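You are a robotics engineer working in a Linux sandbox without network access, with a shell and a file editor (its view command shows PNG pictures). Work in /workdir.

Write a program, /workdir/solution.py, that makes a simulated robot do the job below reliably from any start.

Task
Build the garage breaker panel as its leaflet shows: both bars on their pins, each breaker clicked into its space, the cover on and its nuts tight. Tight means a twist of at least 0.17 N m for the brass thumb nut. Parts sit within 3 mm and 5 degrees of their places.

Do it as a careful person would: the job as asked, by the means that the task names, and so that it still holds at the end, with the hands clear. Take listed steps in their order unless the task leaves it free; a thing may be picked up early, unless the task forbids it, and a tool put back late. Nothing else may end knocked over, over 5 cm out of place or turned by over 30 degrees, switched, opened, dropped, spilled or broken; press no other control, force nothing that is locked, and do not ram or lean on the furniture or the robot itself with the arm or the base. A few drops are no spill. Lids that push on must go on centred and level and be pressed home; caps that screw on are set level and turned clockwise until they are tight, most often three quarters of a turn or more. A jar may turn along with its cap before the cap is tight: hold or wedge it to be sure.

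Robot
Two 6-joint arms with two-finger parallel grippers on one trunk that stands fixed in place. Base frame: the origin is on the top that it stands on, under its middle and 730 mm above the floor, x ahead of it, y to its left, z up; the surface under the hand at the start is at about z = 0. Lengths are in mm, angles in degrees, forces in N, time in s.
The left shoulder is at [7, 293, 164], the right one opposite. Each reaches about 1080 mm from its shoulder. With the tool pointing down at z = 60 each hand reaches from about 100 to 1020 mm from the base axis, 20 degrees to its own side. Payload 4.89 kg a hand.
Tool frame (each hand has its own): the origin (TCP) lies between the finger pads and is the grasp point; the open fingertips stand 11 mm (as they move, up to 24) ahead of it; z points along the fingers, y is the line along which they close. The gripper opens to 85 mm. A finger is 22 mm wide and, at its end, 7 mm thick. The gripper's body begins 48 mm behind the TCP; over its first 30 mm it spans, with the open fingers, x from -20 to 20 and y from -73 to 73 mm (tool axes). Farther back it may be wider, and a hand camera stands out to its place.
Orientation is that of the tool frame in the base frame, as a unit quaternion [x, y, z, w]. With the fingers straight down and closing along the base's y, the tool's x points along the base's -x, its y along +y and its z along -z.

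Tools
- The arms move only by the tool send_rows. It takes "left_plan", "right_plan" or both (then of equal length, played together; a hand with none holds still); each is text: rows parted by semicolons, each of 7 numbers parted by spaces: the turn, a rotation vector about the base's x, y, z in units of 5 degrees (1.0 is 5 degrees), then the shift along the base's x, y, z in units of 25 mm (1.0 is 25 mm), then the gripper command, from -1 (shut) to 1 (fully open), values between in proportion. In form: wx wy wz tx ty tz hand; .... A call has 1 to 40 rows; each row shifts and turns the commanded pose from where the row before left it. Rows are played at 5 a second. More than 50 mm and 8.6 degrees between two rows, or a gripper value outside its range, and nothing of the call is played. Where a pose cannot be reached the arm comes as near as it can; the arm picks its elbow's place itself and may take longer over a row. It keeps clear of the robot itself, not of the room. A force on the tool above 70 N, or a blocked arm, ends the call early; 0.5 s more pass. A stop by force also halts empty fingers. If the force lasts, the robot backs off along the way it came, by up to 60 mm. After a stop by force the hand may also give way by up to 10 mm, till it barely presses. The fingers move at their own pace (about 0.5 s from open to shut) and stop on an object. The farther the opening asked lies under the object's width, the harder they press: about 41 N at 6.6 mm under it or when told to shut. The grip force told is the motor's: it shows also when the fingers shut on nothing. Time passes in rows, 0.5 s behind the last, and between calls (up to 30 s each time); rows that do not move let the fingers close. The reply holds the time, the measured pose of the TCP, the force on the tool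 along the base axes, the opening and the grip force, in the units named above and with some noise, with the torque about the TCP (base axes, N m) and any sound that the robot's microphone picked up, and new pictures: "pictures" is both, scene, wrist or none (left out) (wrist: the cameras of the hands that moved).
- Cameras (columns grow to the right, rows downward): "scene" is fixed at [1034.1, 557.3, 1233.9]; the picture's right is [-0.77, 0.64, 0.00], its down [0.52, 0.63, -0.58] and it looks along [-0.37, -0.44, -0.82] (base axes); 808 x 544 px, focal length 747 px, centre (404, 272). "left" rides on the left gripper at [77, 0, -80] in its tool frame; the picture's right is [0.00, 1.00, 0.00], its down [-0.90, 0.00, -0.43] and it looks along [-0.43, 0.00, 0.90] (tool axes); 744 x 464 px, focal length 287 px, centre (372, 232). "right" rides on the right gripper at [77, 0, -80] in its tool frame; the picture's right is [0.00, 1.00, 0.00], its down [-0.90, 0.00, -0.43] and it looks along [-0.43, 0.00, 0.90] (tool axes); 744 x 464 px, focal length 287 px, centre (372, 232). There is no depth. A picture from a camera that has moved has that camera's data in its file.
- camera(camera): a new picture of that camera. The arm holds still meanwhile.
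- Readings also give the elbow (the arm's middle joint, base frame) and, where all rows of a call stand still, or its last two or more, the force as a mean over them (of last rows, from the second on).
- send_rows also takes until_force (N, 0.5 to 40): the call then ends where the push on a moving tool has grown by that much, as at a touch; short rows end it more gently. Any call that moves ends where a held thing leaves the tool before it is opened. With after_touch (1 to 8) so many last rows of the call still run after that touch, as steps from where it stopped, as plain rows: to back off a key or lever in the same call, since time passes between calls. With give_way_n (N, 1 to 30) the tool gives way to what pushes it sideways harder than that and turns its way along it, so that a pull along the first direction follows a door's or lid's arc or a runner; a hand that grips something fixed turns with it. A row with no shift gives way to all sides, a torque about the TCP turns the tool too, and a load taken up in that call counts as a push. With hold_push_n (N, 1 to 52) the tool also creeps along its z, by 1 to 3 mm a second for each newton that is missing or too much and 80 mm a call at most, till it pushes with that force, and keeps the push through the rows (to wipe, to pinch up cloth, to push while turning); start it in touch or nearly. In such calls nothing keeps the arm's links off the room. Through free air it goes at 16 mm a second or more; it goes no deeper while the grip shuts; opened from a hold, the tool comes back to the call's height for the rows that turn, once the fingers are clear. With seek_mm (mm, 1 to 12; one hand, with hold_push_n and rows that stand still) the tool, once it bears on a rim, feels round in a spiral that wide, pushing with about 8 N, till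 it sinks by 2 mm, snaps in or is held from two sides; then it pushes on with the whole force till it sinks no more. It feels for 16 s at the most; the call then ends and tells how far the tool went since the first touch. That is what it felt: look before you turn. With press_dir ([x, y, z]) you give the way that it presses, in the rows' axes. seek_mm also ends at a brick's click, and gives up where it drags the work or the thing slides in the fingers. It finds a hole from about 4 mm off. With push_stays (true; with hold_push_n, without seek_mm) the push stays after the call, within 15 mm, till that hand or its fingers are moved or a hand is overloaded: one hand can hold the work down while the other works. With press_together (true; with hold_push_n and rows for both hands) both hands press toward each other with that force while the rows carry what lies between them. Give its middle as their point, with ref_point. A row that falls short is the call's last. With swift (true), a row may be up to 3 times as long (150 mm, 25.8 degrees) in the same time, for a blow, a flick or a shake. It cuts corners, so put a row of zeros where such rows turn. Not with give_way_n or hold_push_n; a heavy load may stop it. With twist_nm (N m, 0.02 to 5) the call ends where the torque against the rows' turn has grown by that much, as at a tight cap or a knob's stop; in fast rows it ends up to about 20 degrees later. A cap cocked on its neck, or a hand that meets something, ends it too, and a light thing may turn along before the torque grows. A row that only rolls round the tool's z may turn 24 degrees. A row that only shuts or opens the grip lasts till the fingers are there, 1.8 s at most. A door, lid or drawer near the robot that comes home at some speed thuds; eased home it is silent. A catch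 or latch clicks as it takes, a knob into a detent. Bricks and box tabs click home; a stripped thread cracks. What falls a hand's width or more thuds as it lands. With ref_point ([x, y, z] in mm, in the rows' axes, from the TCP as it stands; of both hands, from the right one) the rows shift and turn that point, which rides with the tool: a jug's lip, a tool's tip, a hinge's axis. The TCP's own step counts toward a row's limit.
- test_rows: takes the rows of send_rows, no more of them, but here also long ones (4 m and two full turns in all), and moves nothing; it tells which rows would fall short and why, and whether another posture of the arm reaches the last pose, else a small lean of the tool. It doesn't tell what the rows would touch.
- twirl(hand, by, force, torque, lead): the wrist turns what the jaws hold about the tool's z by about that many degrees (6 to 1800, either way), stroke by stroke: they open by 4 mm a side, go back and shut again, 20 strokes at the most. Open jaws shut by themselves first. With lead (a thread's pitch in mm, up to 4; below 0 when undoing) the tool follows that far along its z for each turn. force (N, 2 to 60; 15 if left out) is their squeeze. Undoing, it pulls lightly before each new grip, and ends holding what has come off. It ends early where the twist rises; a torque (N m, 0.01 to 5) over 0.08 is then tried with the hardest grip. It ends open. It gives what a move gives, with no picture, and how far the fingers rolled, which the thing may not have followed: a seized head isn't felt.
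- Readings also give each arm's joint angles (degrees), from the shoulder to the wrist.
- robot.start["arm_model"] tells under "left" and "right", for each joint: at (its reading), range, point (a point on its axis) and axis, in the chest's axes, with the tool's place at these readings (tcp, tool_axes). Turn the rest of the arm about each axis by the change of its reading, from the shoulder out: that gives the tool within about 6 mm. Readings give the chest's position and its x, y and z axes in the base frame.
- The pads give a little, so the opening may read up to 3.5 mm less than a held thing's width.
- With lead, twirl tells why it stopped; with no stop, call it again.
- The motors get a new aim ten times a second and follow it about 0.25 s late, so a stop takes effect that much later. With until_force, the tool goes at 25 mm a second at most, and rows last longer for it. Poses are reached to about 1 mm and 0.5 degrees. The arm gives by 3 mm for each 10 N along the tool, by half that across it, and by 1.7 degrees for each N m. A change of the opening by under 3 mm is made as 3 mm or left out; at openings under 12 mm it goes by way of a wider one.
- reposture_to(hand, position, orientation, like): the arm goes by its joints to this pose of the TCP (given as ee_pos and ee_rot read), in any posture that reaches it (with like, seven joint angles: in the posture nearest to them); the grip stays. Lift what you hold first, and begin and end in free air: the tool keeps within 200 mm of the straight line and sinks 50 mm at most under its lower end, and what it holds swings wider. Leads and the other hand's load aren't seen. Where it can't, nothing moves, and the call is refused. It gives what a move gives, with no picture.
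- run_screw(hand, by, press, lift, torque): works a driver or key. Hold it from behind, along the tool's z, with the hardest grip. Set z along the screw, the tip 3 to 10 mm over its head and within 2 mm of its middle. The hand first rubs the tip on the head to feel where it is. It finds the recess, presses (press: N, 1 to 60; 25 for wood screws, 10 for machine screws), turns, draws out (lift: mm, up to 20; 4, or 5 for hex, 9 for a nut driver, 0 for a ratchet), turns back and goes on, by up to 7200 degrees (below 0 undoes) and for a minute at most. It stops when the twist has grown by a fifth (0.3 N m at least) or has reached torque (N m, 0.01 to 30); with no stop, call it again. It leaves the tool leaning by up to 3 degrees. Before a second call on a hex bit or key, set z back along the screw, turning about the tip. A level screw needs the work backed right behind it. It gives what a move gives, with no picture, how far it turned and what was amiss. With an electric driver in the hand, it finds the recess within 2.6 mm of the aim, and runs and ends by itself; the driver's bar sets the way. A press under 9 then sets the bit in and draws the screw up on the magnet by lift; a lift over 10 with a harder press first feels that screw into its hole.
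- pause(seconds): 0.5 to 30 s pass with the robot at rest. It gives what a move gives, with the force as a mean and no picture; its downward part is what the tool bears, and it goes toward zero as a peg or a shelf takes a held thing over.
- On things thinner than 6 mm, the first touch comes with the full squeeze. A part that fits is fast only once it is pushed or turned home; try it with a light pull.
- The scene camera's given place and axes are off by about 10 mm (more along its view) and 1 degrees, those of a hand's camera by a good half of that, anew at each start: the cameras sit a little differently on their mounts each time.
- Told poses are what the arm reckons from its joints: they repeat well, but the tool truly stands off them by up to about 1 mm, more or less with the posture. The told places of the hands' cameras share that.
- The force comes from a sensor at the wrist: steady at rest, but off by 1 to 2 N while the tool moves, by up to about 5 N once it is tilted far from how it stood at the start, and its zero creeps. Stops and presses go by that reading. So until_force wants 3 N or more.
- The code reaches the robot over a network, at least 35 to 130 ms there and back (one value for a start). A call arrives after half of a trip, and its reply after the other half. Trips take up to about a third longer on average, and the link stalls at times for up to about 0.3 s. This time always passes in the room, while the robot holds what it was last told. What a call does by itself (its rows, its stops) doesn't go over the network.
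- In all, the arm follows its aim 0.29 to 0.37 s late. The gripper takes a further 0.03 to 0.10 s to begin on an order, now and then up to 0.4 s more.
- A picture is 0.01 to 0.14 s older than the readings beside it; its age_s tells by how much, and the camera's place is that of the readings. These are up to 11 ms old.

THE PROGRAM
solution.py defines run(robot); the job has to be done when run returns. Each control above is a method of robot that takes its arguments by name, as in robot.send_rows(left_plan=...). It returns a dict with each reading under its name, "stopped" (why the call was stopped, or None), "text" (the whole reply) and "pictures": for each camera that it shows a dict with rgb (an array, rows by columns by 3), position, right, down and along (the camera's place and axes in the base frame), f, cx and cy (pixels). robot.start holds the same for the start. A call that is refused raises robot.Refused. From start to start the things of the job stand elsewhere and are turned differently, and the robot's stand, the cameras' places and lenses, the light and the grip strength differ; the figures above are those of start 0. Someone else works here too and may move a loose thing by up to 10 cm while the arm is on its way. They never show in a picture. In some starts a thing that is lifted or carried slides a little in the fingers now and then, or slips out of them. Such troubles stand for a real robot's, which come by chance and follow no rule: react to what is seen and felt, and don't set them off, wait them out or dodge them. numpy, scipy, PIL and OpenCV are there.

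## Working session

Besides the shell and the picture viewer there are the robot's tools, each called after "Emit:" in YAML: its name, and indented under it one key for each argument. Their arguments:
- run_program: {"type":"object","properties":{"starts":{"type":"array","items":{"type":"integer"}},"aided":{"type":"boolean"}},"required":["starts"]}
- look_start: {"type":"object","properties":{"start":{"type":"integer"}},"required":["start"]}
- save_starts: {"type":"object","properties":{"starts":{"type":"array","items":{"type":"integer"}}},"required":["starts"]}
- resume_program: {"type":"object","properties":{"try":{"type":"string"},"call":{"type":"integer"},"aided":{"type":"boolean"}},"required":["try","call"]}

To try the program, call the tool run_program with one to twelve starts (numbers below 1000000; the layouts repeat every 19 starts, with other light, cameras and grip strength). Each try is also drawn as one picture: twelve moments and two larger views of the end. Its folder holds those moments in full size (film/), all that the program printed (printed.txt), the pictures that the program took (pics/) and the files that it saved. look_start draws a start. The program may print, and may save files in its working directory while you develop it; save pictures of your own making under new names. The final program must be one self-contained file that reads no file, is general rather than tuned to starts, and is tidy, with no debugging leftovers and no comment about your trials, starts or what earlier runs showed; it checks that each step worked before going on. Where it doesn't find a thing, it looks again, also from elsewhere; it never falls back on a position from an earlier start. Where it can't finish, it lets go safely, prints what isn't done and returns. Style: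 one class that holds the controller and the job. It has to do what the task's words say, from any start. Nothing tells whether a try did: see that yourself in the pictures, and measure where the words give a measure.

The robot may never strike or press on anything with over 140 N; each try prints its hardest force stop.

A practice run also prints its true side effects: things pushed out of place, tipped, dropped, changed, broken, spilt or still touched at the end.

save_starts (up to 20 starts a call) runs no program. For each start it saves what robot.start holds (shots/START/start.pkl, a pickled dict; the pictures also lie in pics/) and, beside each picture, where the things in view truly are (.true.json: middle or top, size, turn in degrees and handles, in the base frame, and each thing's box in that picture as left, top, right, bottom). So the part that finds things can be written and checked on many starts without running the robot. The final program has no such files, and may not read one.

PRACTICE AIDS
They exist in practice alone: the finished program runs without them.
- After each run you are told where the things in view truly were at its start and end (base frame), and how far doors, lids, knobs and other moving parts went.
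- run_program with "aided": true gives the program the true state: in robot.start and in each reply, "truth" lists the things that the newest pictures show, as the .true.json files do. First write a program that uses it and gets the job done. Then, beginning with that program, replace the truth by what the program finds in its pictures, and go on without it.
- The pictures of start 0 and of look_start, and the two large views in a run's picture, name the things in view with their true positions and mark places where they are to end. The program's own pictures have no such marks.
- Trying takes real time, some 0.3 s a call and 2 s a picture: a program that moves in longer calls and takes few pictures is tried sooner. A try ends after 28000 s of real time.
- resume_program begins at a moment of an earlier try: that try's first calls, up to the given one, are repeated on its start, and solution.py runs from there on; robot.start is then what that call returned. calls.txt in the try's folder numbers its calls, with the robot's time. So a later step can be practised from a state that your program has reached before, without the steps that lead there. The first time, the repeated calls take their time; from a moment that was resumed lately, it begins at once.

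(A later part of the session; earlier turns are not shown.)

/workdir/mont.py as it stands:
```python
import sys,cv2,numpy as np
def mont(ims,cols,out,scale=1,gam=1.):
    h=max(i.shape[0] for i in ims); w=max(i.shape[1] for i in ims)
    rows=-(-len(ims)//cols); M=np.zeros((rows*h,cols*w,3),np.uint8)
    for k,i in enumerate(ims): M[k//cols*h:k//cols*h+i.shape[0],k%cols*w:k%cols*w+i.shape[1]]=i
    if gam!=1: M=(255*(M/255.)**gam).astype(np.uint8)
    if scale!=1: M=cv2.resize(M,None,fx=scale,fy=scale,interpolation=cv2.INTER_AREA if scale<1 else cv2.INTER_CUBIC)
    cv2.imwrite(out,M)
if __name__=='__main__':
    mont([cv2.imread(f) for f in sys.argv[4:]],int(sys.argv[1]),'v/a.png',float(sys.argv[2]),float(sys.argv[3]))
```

```bash
cd /workdir && sed -n 331,720p src/60_job.py
```

```text
                    grasp = SimpleNamespace(**{**vars(grasps[k]), "opening": opening})
                    for hand in hands:
                        joints = [self.reach(hand, t, things)
                                  for t in (tool, tool @ shift(z=-STANDOFF), shift(z=HOVER) @ tool)]
                        if all(j is not None for j in joints):
                            strain = abs(joints[0][[0, 1, 5]]) @ (0.01, 0.01, 0.002)
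                            found.append((grasp.cost + tilts[k] / 25 + extra + (8 - room) / 3 + strain, hand, grasp))
                    break
            if len(found) >= enough:
                break
        return sorted(found, key=lambda f: f[0])

    def pinned(self, part, *without):
        """Whether another part lies in the way of lifting this one."""
        others = self.parts_boxes(part, *without)
        return any(gap(solid(part.kind, shift(z=rise) @ part.place), others, 1) < -2.5 for rise in (8, 20, 40))

    def seating(self, hand, kind, seat, grasp):
        """The cost and the turn of a seat at which a hand can leave a part that it holds so; None if there is none."""
        things, options = self.things(), []
        boxes = sweep(grasp.width, grasp.width + RELEASE.get(kind, 10), STANDOFF)
        for like in like_turns(kind):
            tool = self.panel @ seat @ like @ grasp.tool
            joints, above = (self.reach(hand, t, things) for t in (tool, shift(z=HOVER) @ tool))
            if joints is not None and above is not None and gap(placed(tool, boxes), things, 1) > -0.8:
                options.append((abs(joints[[0, 1, 5]]) @ (0.01, 0.01, 0.02 if kind == "nut" else 0.002), seat @ like))
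        return min(options, key=lambda o: o[0], default=None)

    def meeting(self, giver, grasp, final):
        """A pose in the air at which one hand can pass a part to the other, or None."""
        taker, things = OTHER[giver], self.things()
        first, second = grasp.tool[:3, 2], final.tool[:3, 2]
        local = frame((0, 0, 35), first + second, first - second)
        away = np.sign(self.board[0, 3] - self.panel[0, 3] + 1e-3)
        for rise, roll, yaw, ahead, aside in itertools.product((170, 230), (0, 25, -25, 50, -50), (0, 25, -25),
                                                               (170 * away, 110 * away, 0), (0, -70, 70)):
            middle = shift(self.panel[0, 3] + ahead, aside, rise) @ turn(Z, yaw) @ turn(Y, roll)
            place = middle @ frame((0, 0, 0), -Z, self.arms[giver][1] * Y) @ inverse(local)
            bodies = []
            for hand, g in ((giver, grasp), (taker, final)):
                tool = place @ g.tool
                joints, behind = (self.reach(hand, t, things) for t in (tool, tool @ shift(z=-STANDOFF)))
                boxes = placed(tool, sweep(g.width, g.opening, STANDOFF))
                if joints is None or behind is None or gap(boxes, things) < 30:
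                    break
                bodies.append((arm_forward(*self.arms[hand], joints)[1], boxes))
            else:
                if min(gap(bodies[0][0], np.concatenate(bodies[1])), gap(bodies[1][0], bodies[0][1])) > 40:
                    return place
        return None

    def free_spots(self, kind, origin, things):
        """Level places on bare wood with room round them for a part, near and roomy ones first."""
        radius, spots = np.linalg.norm(corners(SHAPES[kind].boxes)[..., :2], axis=-1).max() + 12, []
        for point in lattice(-480, 480, -300, 300, 0, 0, counts=(33, 21, 1)):
            beyond = (abs(point[:2]) - SHAPES["board"].boxes[0, 3:5]).max()
            if -radius + 10 < beyond < radius + 5:
                continue
            spot = shift(*moved(self.board, point)[:2], BOARD if beyond < 0 else 0)
            row, column = ((spot[:2, 3] - BENCH_LOW) / 5).astype(int)
            wood = self.bare_wood[max(0, row - 9):row + 10, max(0, column - 9):column + 10]
            column_box = placed(spot, box(-radius, radius, -radius, radius, 1, 70)[None])
            room = min(gap(column_box, things, 40), gap(column_box, self.ground[2:], 40) + 15)
            if room > 8 and wood.size == 19 * 19 and (beyond < 0 or wood.mean() > 0.7):
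                spots.append((distance(spot, origin)[0] / 250 - room / 15 + (beyond > 0), spot))
        return [spot for _, spot in sorted(spots, key=lambda s: s[0])]

    def goes_on(self, kind, place, things):
        """Whether a part at this pose can be taken on its way into the panel."""
        grasps = final_grasps(kind) if quarter_turns(place) == 0 else passing_grasps(kind)
        return bool(self.picks(place, grasps, things, enough=1))

    def free_place(self, hand, kind, grasp, rest, origin, things, must_go_on):
        """A pose on a free spot at which a hand can leave a part that it holds so; None if there is none."""
        for spot in self.free_spots(kind, origin, things)[:40]:
            for yaw in YAWS[::3]:
                place = spot @ yaw @ rest
                if self.picks(place, [grasp], things, [hand]) and (not must_go_on or self.goes_on(kind, place, things)):
                    return place
        return None

    def straight_in(self, part, seat, *without):
        if quarter_turns(part.place) == 0:
            for cost, hand, grasp in self.picks(part.place, final_grasps(part.kind), self.things(part, *without)):
                seating = self.seating(hand, part.kind, seat, grasp)
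                if seating:
                    return plan_of(cost + seating[0], part, hand, grasp)
        return None

    def handed_over(self, part, seat, *without):
        for cost, hand, grasp in self.picks(part.place, passing_grasps(part.kind), self.things(part, *without)):
            for final in final_grasps(part.kind):
                if can_pass(grasp, final) and self.seating(OTHER[hand], part.kind, seat, final):
                    meeting = self.meeting(hand, grasp, final)
                    if meeting is not None:
                        return plan_of(cost, part, hand, grasp, final=final, meeting=meeting)
        return None

    def moved_aside(self, part, *without):
        """A plan to take a part and leave it on a free spot, more upright if that can be done."""
        things, options, now = self.things(part, *without), [], quarter_turns(part.place)
        for rest in rests(part.kind):
            if quarter_turns(rest) <= now:
                grasps = [g for g in all_grasps(part.kind) + final_grasps(part.kind) if can_stand(g, rest)]
                turns = 0 if part.kind in POLES and quarter_turns(rest) < 2 else quarter_turns(rest)
                options += [(cost + 5 * turns + 2 * (1 + (rest @ grasp.tool)[2, 2]), hand, grasp, rest)
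                            for cost, hand, grasp in self.picks(part.place, grasps, things, enough=4)]
        for cost, hand, grasp, rest in sorted(options, key=lambda o: o[0])[:8]:
            must_go_on = quarter_turns(rest) == 0 or part.kind in POLES
            spot = self.free_place(hand, part.kind, grasp, rest, part.place, self.things(), must_go_on)
            if spot is not None:
                return plan_of(cost, part, hand, grasp, spot=spot)
        return None

    def cleared(self, part):
        """A plan to move a neighbour out of a part's way, best one whose going frees it."""
        def apart(other):
            return gap(solid(part.kind, part.place), solid(other.kind, other.place), 100)

        def frees(other):
            things = self.things(part, other)
            return not self.pinned(part, other) and self.goes_on(part.kind, part.place, things)

        near = [p for p in self.loose if p is not part and p.kind != "cover" and apart(p) < 100 and not self.pinned(p)]
        plans = (self.moved_aside(other) for other in sorted(near, key=lambda p: apart(p) - 100 * frees(p)))
        return next(filter(None, plans), None)

    def plan(self, kind, seat):
        """The next thing to do toward filling a seat."""
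        parts = [p for p in self.loose if p.kind == kind]
        there = [p for p in parts if self.sits_in(p, seat)]
        free = there or [p for p in parts if not self.pinned(p)]
        for way, candidates in ((lambda p: self.straight_in(p, seat), free), (lambda p: self.handed_over(p, seat), free),
                                (self.moved_aside, free), (self.cleared, parts)):
            plans = list(filter(None, map(way, candidates)))
            if plans:
                return min(plans, key=lambda plan: plan.cost)
        raise RuntimeError(f"no {kind} part can be taken" if parts else f"no {kind} part is in sight")

    def sits_in(self, part, seat):
        """Whether a part is already in a seat, if not yet clicked or screwed home."""
        way, angle = misfit(part.kind, part.place, self.panel @ seat)
        return way < (9 if part.kind == "nut" else 3) and angle < 6

    # ------------------------------------------------------------ handling

    def take(self, hand, part, place, grasp):
        """Comes in from the stand-off and grips a part that is at this pose."""
        goal = place @ grasp.tool
        self.steady(hand, goal @ shift(z=(inverse(goal) @ self.tool(hand))[2, 3]))
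        if self.move(hand, goal, step=10.0, until_force=7) and distance(self.tool(hand), goal)[0] > 2:
            raise RuntimeError(f"the fingers met something on the way to the {part.kind} part")
        self.grip(hand, 0)
        if not self.holds(hand, grasp.width):
            self.grip(hand, grasp.opening)
            raise RuntimeError(f"the fingers did not close on the {part.kind} part")
        off = (inverse(self.tool(hand)) @ goal)[:3, 3]
        self.held[OTHER[hand]], self.held[hand] = None, part
        part.width, part.grip = grasp.width, shift(off[0], 0, off[2]) @ inverse(grasp.tool)

    def pick(self, plan):
        """Looks at the part from close by and grips it. Gives False if what it sees calls for a new plan."""
        part, hand, grasp, before = plan.part, plan.hand, plan.grasp, plan.part.place
        self.park(OTHER[hand])
        self.travel(hand, before @ grasp.tool @ shift(z=-STANDOFF), grasp.opening)
        view, count = self.look(hand), len(self.loose)
        self.review([view], [p for p in self.loose if distance(p.place, before)[0] < 150])
        if len(self.loose) < count:
            raise RuntimeError("a part is not where it was")
        if part.kind in POLES:
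            part.place = right_way_round(part.kind, part.place, [view], self.scenery(part), 0.3)
        fingers = placed(part.place @ grasp.tool, sweep(grasp.width, grasp.opening, STANDOFF))
        if (np.array(distance(part.place, before)) > (10, 20)).any() or gap(fingers, self.scenery(part)) < 0.3:
            return False
        self.take(hand, part, part.place, grasp)
        self.forget(part)
        return True

    def lift(self, hand):
        part, start = self.held[hand], self.tool(hand)
        if self.move(hand, shift(z=15) @ start, step=5.0, still=0, until_force=18):
            raise RuntimeError(f"the {part.kind} part is held fast")
        rise = max(20, HOVER + BOARD - lowest(part.kind, start @ part.grip))
        self.move(hand, shift(z=rise) @ start, step=20.0)

    def release(self, hand, extra):
        part, self.held[hand] = self.held[hand], None
        part.place = self.tool(hand) @ part.grip
        self.grip(hand, part.width + extra)
        return part

    def hand_over(self, giver, final, meeting):
        taker, part = OTHER[giver], self.held[giver]
        self.travel(giver, meeting @ inverse(part.grip))
        self.gauge(giver, self.look(giver))
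        if not can_pass(grasp_of(inverse(part.grip), part.width), final):
            raise RuntimeError(f"the {part.kind} part has slid too far to be passed on")
        self.steady(giver, meeting @ inverse(part.grip))
        place = self.tool(giver) @ part.grip
        self.travel(taker, place @ final.tool @ shift(z=-60), final.opening)
        place, rating = rated(part.kind, place, [self.look(taker)], NO_BOXES, sigma=(0.4,) * 3 + (0.3,) * 3)
        if rating < LEAST_RATING:
            raise RuntimeError(f"the {taker} hand does not see the {part.kind} part")
        width = part.width
        self.take(taker, part, place, final)
        self.grip(giver, width + 11)
        self.back_off(giver)
        self.park(giver)

    def set_down(self, hand, place):
        part = self.held[hand]
        self.travel(hand, shift(z=HOVER - 10) @ place @ inverse(part.grip))
        try:
            self.gauge(hand, self.look(hand))
        except RuntimeError as trouble:
            print(trouble)
        goal = place @ inverse(part.grip)
        self.move(hand, shift(z=HOVER - 20) @ goal)
        if not self.move(hand, shift(z=6) @ goal, step=10.0, still=0, until_force=6):
            self.move(hand, shift(z=-4) @ goal, step=1.0, until_force=4)
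        self.release(hand, 11)
        self.back_off(hand)
        self.inspect(part.kind, solid(part.kind, part.place)[0, :3])

    def lower(self, hand, seat):
        """Brings the held part over its seat and lets it down into it. Gives the seat's pose as seen."""
        part = self.held[hand]
        seating = self.seating(hand, part.kind, seat, grasp_of(inverse(part.grip), part.width))
        if not seating:
            raise RuntimeError(f"the {part.kind} part cannot be set in as it is held")
        seat, hover = seating[1], HOVER - seat[2, 3]
        self.travel(hand, self.panel @ shift(z=hover) @ seat @ inverse(part.grip))
        view = self.look(hand)
        self.gauge(hand, view)
        place = self.sight(hand, view, seat)
        if not self.seating(hand, part.kind, seat, grasp_of(inverse(part.grip), part.width)):
            raise RuntimeError(f"the {part.kind} part has slid too far to be set in")
        entry, slack = ENTRY.get(part.kind, (14, 4))
        aside = 1.3 if part.kind in POLES else 0

        def tool_at(x, y, z):
            return place @ shift(x, y, z) @ inverse(part.grip)

        self.steady(hand, tool_at(aside, 0, hover - 5))
        if self.move(hand, tool_at(aside, 0, entry), step=10.0, until_force=9):
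            raise RuntimeError(f"the {part.kind} part met something over its seat")
        for x, y in NUDGES:
            self.steady(hand, tool_at(x + aside / 3, y, entry))
            self.move(hand, tool_at(x + aside / 3, y, -4), step=2.0, until_force=12 if part.kind in POLES else 6)
            if (inverse(place) @ self.tool(hand) @ part.grip)[2, 3] < slack:
                return place
            self.move(hand, tool_at(x + aside / 3, y, entry), step=10.0)
        raise RuntimeError(f"the {part.kind} part does not go into its seat")

    def click(self, hand):
        """Presses the held breaker down till it snaps. Tells whether it did."""
        for options in ({"until_force": 40}, {"until_force": 40}):
            if not self.snapped:
                self.move(hand, shift(z=-28) @ self.tool(hand), step=2.0, **options)
        return self.snapped

    def tighten(self, hand, place):
        """Screws down the nut that sits on its stud between the open fingers."""
        def upright(height):
            return frame(place[:3, 3] + (height + fingertip(24.5)) * Z, -Z, heading)

        heading, height = self.tool(hand)[:3, 1], THREAD + 4
        for _ in range(6):
            self.steady(hand, upright(height))
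            stop = self.note(self.robot.twirl(hand=hand, by=840, force=25, torque=TWIST, lead=1))
            if stop:
                if "torque asked" not in stop:
                    raise RuntimeError(f"the nut was not tightened: {stop}")
                return
            height = max(3.5, self.tool(hand)[2, 3] - fingertip(24.5) - place[2, 3])
        raise RuntimeError("the nut does not get tight")

    def confirm(self, hand, part, seat):
        """Looks whether a part sits in its seat, and if so counts it to the panel."""
        self.back_off(hand)
        view = self.look(hand)
        place = self.sight(hand, view, seat)
        found, rating = rated(part.kind, place, [view], self.parts_boxes(), reaches=(6, 5, 4, 3, 2),
                              sigma=(2, 2, 2, 0.5, 0.5, 1))
        way, angle = misfit(part.kind, found, place)
        if rating < LEAST_RATING or way > 2.5 or angle > 4:
            raise RuntimeError(f"the {part.kind} part is not seen in its seat")
        self.fitted.append((SHAPES[part.kind], seat))
        self.assembly = joined([(SHAPES["panel"], np.eye(4))] + self.fitted)

    def advance(self, kind, seat):
        """Plans and makes one move toward filling a seat. Tells whether it is filled."""
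        plan = self.plan(kind, seat)
        part, hand = plan.part, plan.hand
        if not self.pick(plan):
            return False
        place, was_in = self.panel @ seat, self.sits_in(part, seat)
        self.snapped = False
        if not was_in:
            self.lift(hand)
            if plan.spot is not None:
                self.set_down(hand, plan.spot)
                return False
            if plan.final:
                self.hand_over(hand, plan.final, plan.meeting)
                hand = OTHER[hand]
            self.snapped = False
            place = self.lower(hand, seat)
        if kind in POLES and not self.click(hand) and not was_in:
            raise RuntimeError(f"the {kind} breaker did not click")
        self.release(hand, RELEASE.get(kind, 10))
        if kind == "nut":
            self.tighten(hand, place)
        self.confirm(hand, part, seat)
        return True

    # ------------------------------------------------------------ the whole job

    def put_away(self, hand):
        """Leaves the held part on a free spot."""
        part = self.held[hand]
        if lowest(part.kind, self.tool(hand) @ part.grip) < HOVER:
            self.lift(hand)
        grasp = grasp_of(inverse(part.grip), part.width)
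        places = (self.free_place(hand, part.kind, grasp, rest, self.tool(hand), self.things(), False)
                  for rest in rests(part.kind) if can_stand(grasp, rest))
        self.set_down(hand, next((place for place in places if place is not None), part.place))

    def let_go(self):
        """Empties both hands as gently as can be, and parks them."""
        for hand in sorted(HANDS, key=lambda h: bool(self.held[h])):
            if self.held[hand]:
                try:
                    self.put_away(hand)
                except self.troubles as trouble:
                    print(trouble)
            if self.held[hand]:
                self.move(hand, shift(z=-self.tool(hand)[2, 3]) @ self.tool(hand), step=5.0, until_force=6)
                self.release(hand, 8)
            obstacles = np.concatenate([self.scenery(), self.arm_boxes(OTHER[hand])])
            if gap(placed(self.tool(hand), self.hand_boxes(hand)), obstacles) < 30:
                self.back_off(hand)
            self.park(hand)

    def install(self, kind, seat):
        setbacks, upset = 0, False
        for _ in range(20):
            try:
                if upset:
                    self.let_go()
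                    self.take_stock(self.survey(min(1, (setbacks - 1) / 2)))
                    upset = False
                if self.advance(kind, seat):
                    return
            except self.troubles as trouble:
                setbacks, upset = setbacks + 1, True
                print(f"Setback: {trouble}.")
                if setbacks > 7:
                    break
        raise RuntimeError(f"the {kind} part could not be built in")

    def build(self):
        try:
            self.get_bearings()
            while len(self.fitted) < len(STEPS):
                self.install(*STEPS[len(self.fitted)])
            print("The panel is built.")
        except self.troubles as trouble:
            print(f"Stopped: {trouble}. Not done:", ", ".join(kind for kind, _ in STEPS[len(self.fitted):]))
        try:
            self.let_go()
        except self.troubles as trouble:
            print(f"The hands are not parked: {trouble}.")


def run(robot):
    PanelJob(robot).build()
```

View /workdir/v/a.png

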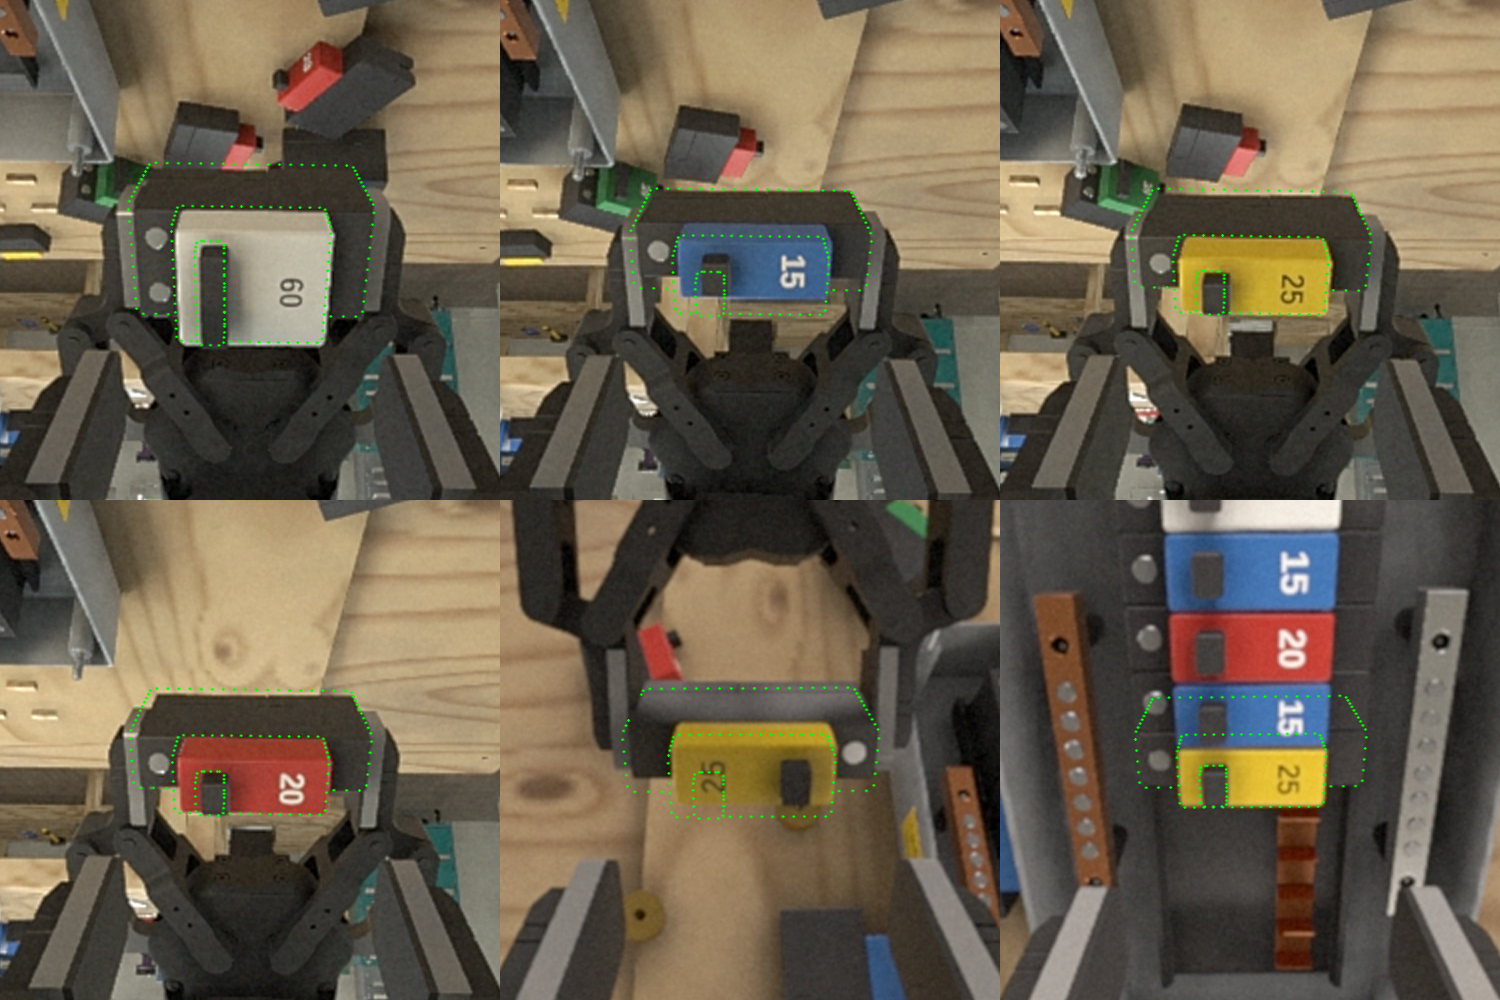

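```bash
cd /workdir && cat dv.py && cat fake.py && cat plan_test.txt && cat par.sh && wc -l runs/011_start0/log.txt
```

```text
import glob,pickle,time,os,data
for f in sorted(glob.glob('/workdir/src/[1-6]*.py')): exec(compile(open(f).read(),f,'exec'))
from mont import mont
np.set_printoptions(linewidth=200,suppress=True,precision=2)
ARM={'left':(np.array([60,420,164.]),-1),'right':(np.array([60,-420,164.]),1)}
def mkview(p):
    if 'tools' not in p:
        T=pose(p['position'],np.array([p['right'],p['down'],p['along']]).T)@inverse(CAMERA_MOUNT); p=dict(p,tools={h:T for h in HANDS},widths={h:85 for h in HANDS},truth=None,tag='')
    B=np.concatenate([placed(p['tools'][h],gripper_boxes(p['widths'][h])) for h in HANDS])
    v=take_view(p,p['hand'],B); v.tag=p['tag']; v.tools=p['tools']; v.widths=p['widths']; v.truth=p['truth']; return v
def views(s,survey=True):
    V=[mkview(p) for p in data.pics(s)]; f=f'/workdir/v/cal{s}.pkl'
    if not os.path.exists(f): pickle.dump(calibrate([v for v in V if v.tag=='survey']),open(f,'wb'))
    M=pickle.load(open(f,'rb'))
    for v in V: v.camera=v.told@M[v.hand]
    return [v for v in V if v.tag=='survey' or not survey]
def runviews(run,s=0):
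    M=pickle.load(open(f'/workdir/v/cal{s}.pkl','rb')); V=[mkview(p) for p in pickle.load(open(f'/workdir/runs/{run}/pics.pkl','rb')) if p['hand']!='scene']
    for v in V: v.camera=v.told@M[v.hand]
    return V
def views(s,survey=True):
    V=[mkview(p) for p in data.pics(s)]; f=f'/workdir/v/cal{s}.pkl'
    if not os.path.exists(f): pickle.dump(calibrate([v for v in V if v.tag=='survey']),open(f,'wb'))
    M=pickle.load(open(f,'rb'))
    for v in V: mount_view(v,M[v.hand])
    return [v for v in V if v.tag=='survey' or not survey]
def draw(v,items,others=None,crop=None,scale=2,gam=.8):
    im=cv2.resize((255*(v.rgb[:,:,::-1]/255.)**gam).astype(np.uint8),None,fx=scale,fy=scale,interpolation=cv2.INTER_CUBIC)
    for k,(m,T) in enumerate(items):
        O=np.concatenate([NO_BOXES]+[placed(t,n.boxes) for j,(n,t) in enumerate(items) if j!=k])
        i,c=visible_edges(m,T,v,O)
        for u in project(v,moved(T,m.edges[i,:3])):
            cv2.circle(im,tuple(((u+.5)*scale*16-8).astype(int)),12 if scale>1.5 else 6,(255,0,255) if k%2 else (0,255,0),-1,cv2.LINE_AA,4)
    if crop is not None:
        c,r=crop; u=((project(v,np.array(c,float))+.5)*scale).astype(int); im=cv2.copyMakeBorder(im,r,r,r,r,0); u=np.clip(u,0,[744*scale,464*scale]).astype(int); im=im[u[1]:u[1]+2*r,u[0]:u[0]+2*r]
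    return im
def T_of(t): return shift(*t['centre'][:2],t['foot_top_z'][0])@turn(Z,t['yaw'])
def show(T): return np.r_[T[:3,3],Rotation.from_matrix(T[:3,:3]).as_euler('xyz',degrees=True)]
def runviews(run,s=0):
    M=pickle.load(open(f'/workdir/v/cal{s}.pkl','rb')); V=[mkview(p) for p in pickle.load(open(f'/workdir/runs/{run}/pics.pkl','rb')) if p['hand']!='scene']
    for v in V: mount_view(v,M[v.hand])
    return V
def resid(m,items,key,others=NO_BOXES):
    R={}
    for v,T in items:
        i,c=visible_edges(m,T,v,others)
        if not len(i): continue
        o,sc,J=match_edges(m,T,v,i,c,4); d=np.linalg.norm(moved(T,m.edges[i,:3])-v.camera[:3,3],axis=1)/287
        for k,oo,ss,jj in zip(i,o*d,sc,J):
            if ss>.3: R.setdefault(key(m.edges[k],m.paints[k]),[]).append(np.r_[unit(jj[:3])@T[:3,:3],oo])
    for k in sorted(R,key=str):
        a=np.array(R[k])
        if k is None or len(a)<20: continue
        x=least_squares(lambda x:np.r_[a[:,:3]@x-a[:,3],.3*x],np.zeros(3),loss='cauchy',f_scale=.4).x
        print(k,len(a),'shift',x,'med',np.median(a[:,3]).round(2),'mad',np.median(abs(a[:,:3]@x-a[:,3])).round(2))
NAMES={'white':'white','green':'green','blue':'blue','red':'red','yellow':'yellow','silver':'neutral','copper':'ground','nut':'brass'}
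COUNT={'silver':1,'copper':1,'white':1,'green':1,'blue':4,'red':3,'yellow':1,'nut':4}
def centre(kind,T): return moved(T,(0,0,7 if kind=='nut' else 6.5 if kind in BARS else 33))
def looks(run):
    out={}
    with open(f'/workdir/runs/{run}/looks.pkl','rb') as f:
        while True:
            try: d=pickle.load(f)
            except EOFError: return out
            out[d['n']]=d
class _R:
    class Refused(Exception): pass
    start=pickle.load(open('/workdir/shots/0/start.pkl','rb'))
def at(d,mounts=None):
    """the job and the view at a look"""
    J=PanelJob(_R); st=dict(d['state']); J.fitted=[(SHAPES[k],seat) for (k,_),seat in zip(STEPS,st.pop('seats'))]; st.pop('done'); vars(J).update(st)
    J.assembly=joined([(SHAPES['panel'],np.eye(4))]+J.fitted)
    if mounts: J.mounts=mounts
    p=dict(d['picture']); p['rgb']=cv2.imdecode(p['rgb'],1); return J,J.view_of(d['hand'],p)
def sheet(ims,cols,name='a'):
    h=max(i.shape[0] for i in ims); w=max(i.shape[1] for i in ims)
    ims=[cv2.copyMakeBorder(i,0,h-i.shape[0],0,w-i.shape[1],0) for i in ims]; ims+=[0*ims[0]]*(-len(ims)%cols)
    cv2.imwrite(f'/workdir/v/{name}.png',np.vstack([np.hstack(ims[k:k+cols]) for k in range(0,len(ims),cols)]))
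"""Kinematic stand-in for the robot, to try the planner offline."""
from dv import *
import dv,copy,traceback
class Fake:
    class Refused(Exception): pass
    def __init__(s,n):
        s.start=pickle.load(open(f'/workdir/shots/{n}/start.pkl','rb')); s.r={k:v for k,v in s.start.items() if k!='pictures'}; s.rows=0; s.calls=0; s.expect={}; s.job=None; s.worst={}
        s.r.update(text='',stopped=None)
    def put(s,h,T):
        q=arm_inverse(*ARM[h],T)
        if q is None: print('   !! unreachable row',h,show(T),[f.name for f in traceback.extract_stack()[-6:-2]]); return
        s.r[h+'_ee_pos']=T[:3,3]; s.r[h+'_ee_rot']=Rotation.from_matrix(T[:3,:3]).as_quat(); s.r[h+'_joint angles']=np.insert(q,2,0)
    def send_rows(s,**k):
        s.calls+=1; s.r=dict(s.r); J=s.job; J.reading=s.r
        for h in HANDS:
            if h+'_plan' not in k: continue
            for row in k[h+'_plan'].split(';'):
                a=np.array(row.split(),float); T=J.tool(h); s.rows+=1
                assert np.linalg.norm(a[:3])*5<=8.6 and np.linalg.norm(a[3:6])*25<=50,row
                s.put(h,pose(T[:3,3]+a[3:6]*25,turn(a[:3],5)[:3,:3]@T[:3,:3]))
                w=(a[6]+1)/2*85; s.r[h+'_grip_width']=max(w,s.expect.get(h,0))
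                if J.board is not None and abs(a[:6]).max()>.5:
                    B=J.arm_boxes(h); O=J.arm_boxes(OTHER[h])
                    who=[f.name for f in traceback.extract_stack() if f.filename.endswith('60_job.py')]
                    for name,g in (('links',gap(B[:6],J.things(),20)),('hand',gap(B[6:],J.things(),20)),('other',gap(B[:18],O[:18],20))):
                        key=(name,who[-3] if who[-2] in('move','travel') else who[-2])
                        s.worst[key]=min(s.worst.get(key,20),round(g,1))
        return s.r
    def twirl(s,**k): s.calls+=1; return dict(s.r,stopped='torque asked')
class Off(PanelJob):
    def look(s,h): s.pics+=1
    def review(s,*a): pass
    def gauge(s,*a): pass
    def sight(s,h,v,seat): return s.panel@seat
    def click(s,h): return True
    def take(s,h,part,place,g): s.robot.expect[h]=g.width; super().take(h,part,place,g)
    def set_down(s,h,place): s.aim=place; super().set_down(h,place)
    def inspect(s,kind,point): s.close_looks(point); s.loose.append(SimpleNamespace(kind=kind,place=s.aim))
    def survey(s,*a): raise SystemExit('survey')
    def plan(s,kind,seat):
        t=time.time(); p=super().plan(kind,seat); tilt=np.degrees(np.arccos(min(1,-(p.part.place@p.grasp.tool)[2,2])))
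        s.log.append('%s%s:%s%s t%.0f c%.0f %.0fs'%(kind[:3],'' if p.part.kind==kind else '>'+p.part.kind[:3],p.hand[0],'H' if p.final else 'A' if p.spot is not None else '',tilt,p.cost,time.time()-t)); return p
def offline(n):
    r=Fake(n); J=Off(r); r.job=J; J.reading=r.r; J.pics=0; J.log=[]
    vars(J).update(pickle.load(open(f'/workdir/v/job{n}.pkl','rb')))
    for h in HANDS: r.put(h,PARK[h])
    dv.rated=lambda k,p,*a,**o:(p,1); dv.right_way_round=lambda k,p,*a:p
    return J
def play(n):
    J=offline(n); t=time.time()
    try:
        for kind,seat in STEPS:
            for _ in range(12):
                if J.advance(kind,seat): break
            else: raise RuntimeError('loop')
        J.let_go(); res='OK'
    except RuntimeError as e: res='FAIL '+str(e)
    print(n,res,'%.0fs rows %d calls %d pics %d'%(time.time()-t,J.robot.rows,J.robot.calls,J.pics),'; '.join(J.log),{k:v for k,v in J.robot.worst.items() if v<3},flush=True)
    return J
from fake import *
import sys
S=[int(a) for a in sys.argv[2:]] or list(range(19))
for s in S[int(sys.argv[1])::2]: play(s)
#!/bin/bash
export OMP_NUM_THREADS=1 OPENBLAS_NUM_THREADS=1
python - 0 "${@:2}" < $1 > /tmp/o0 2>&1 &
python - 1 "${@:2}" < $1 > /tmp/o1 2>&1; wait; sort -s -n /tmp/o0 /tmp/o1
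1220 runs/011_start0/log.txt
```

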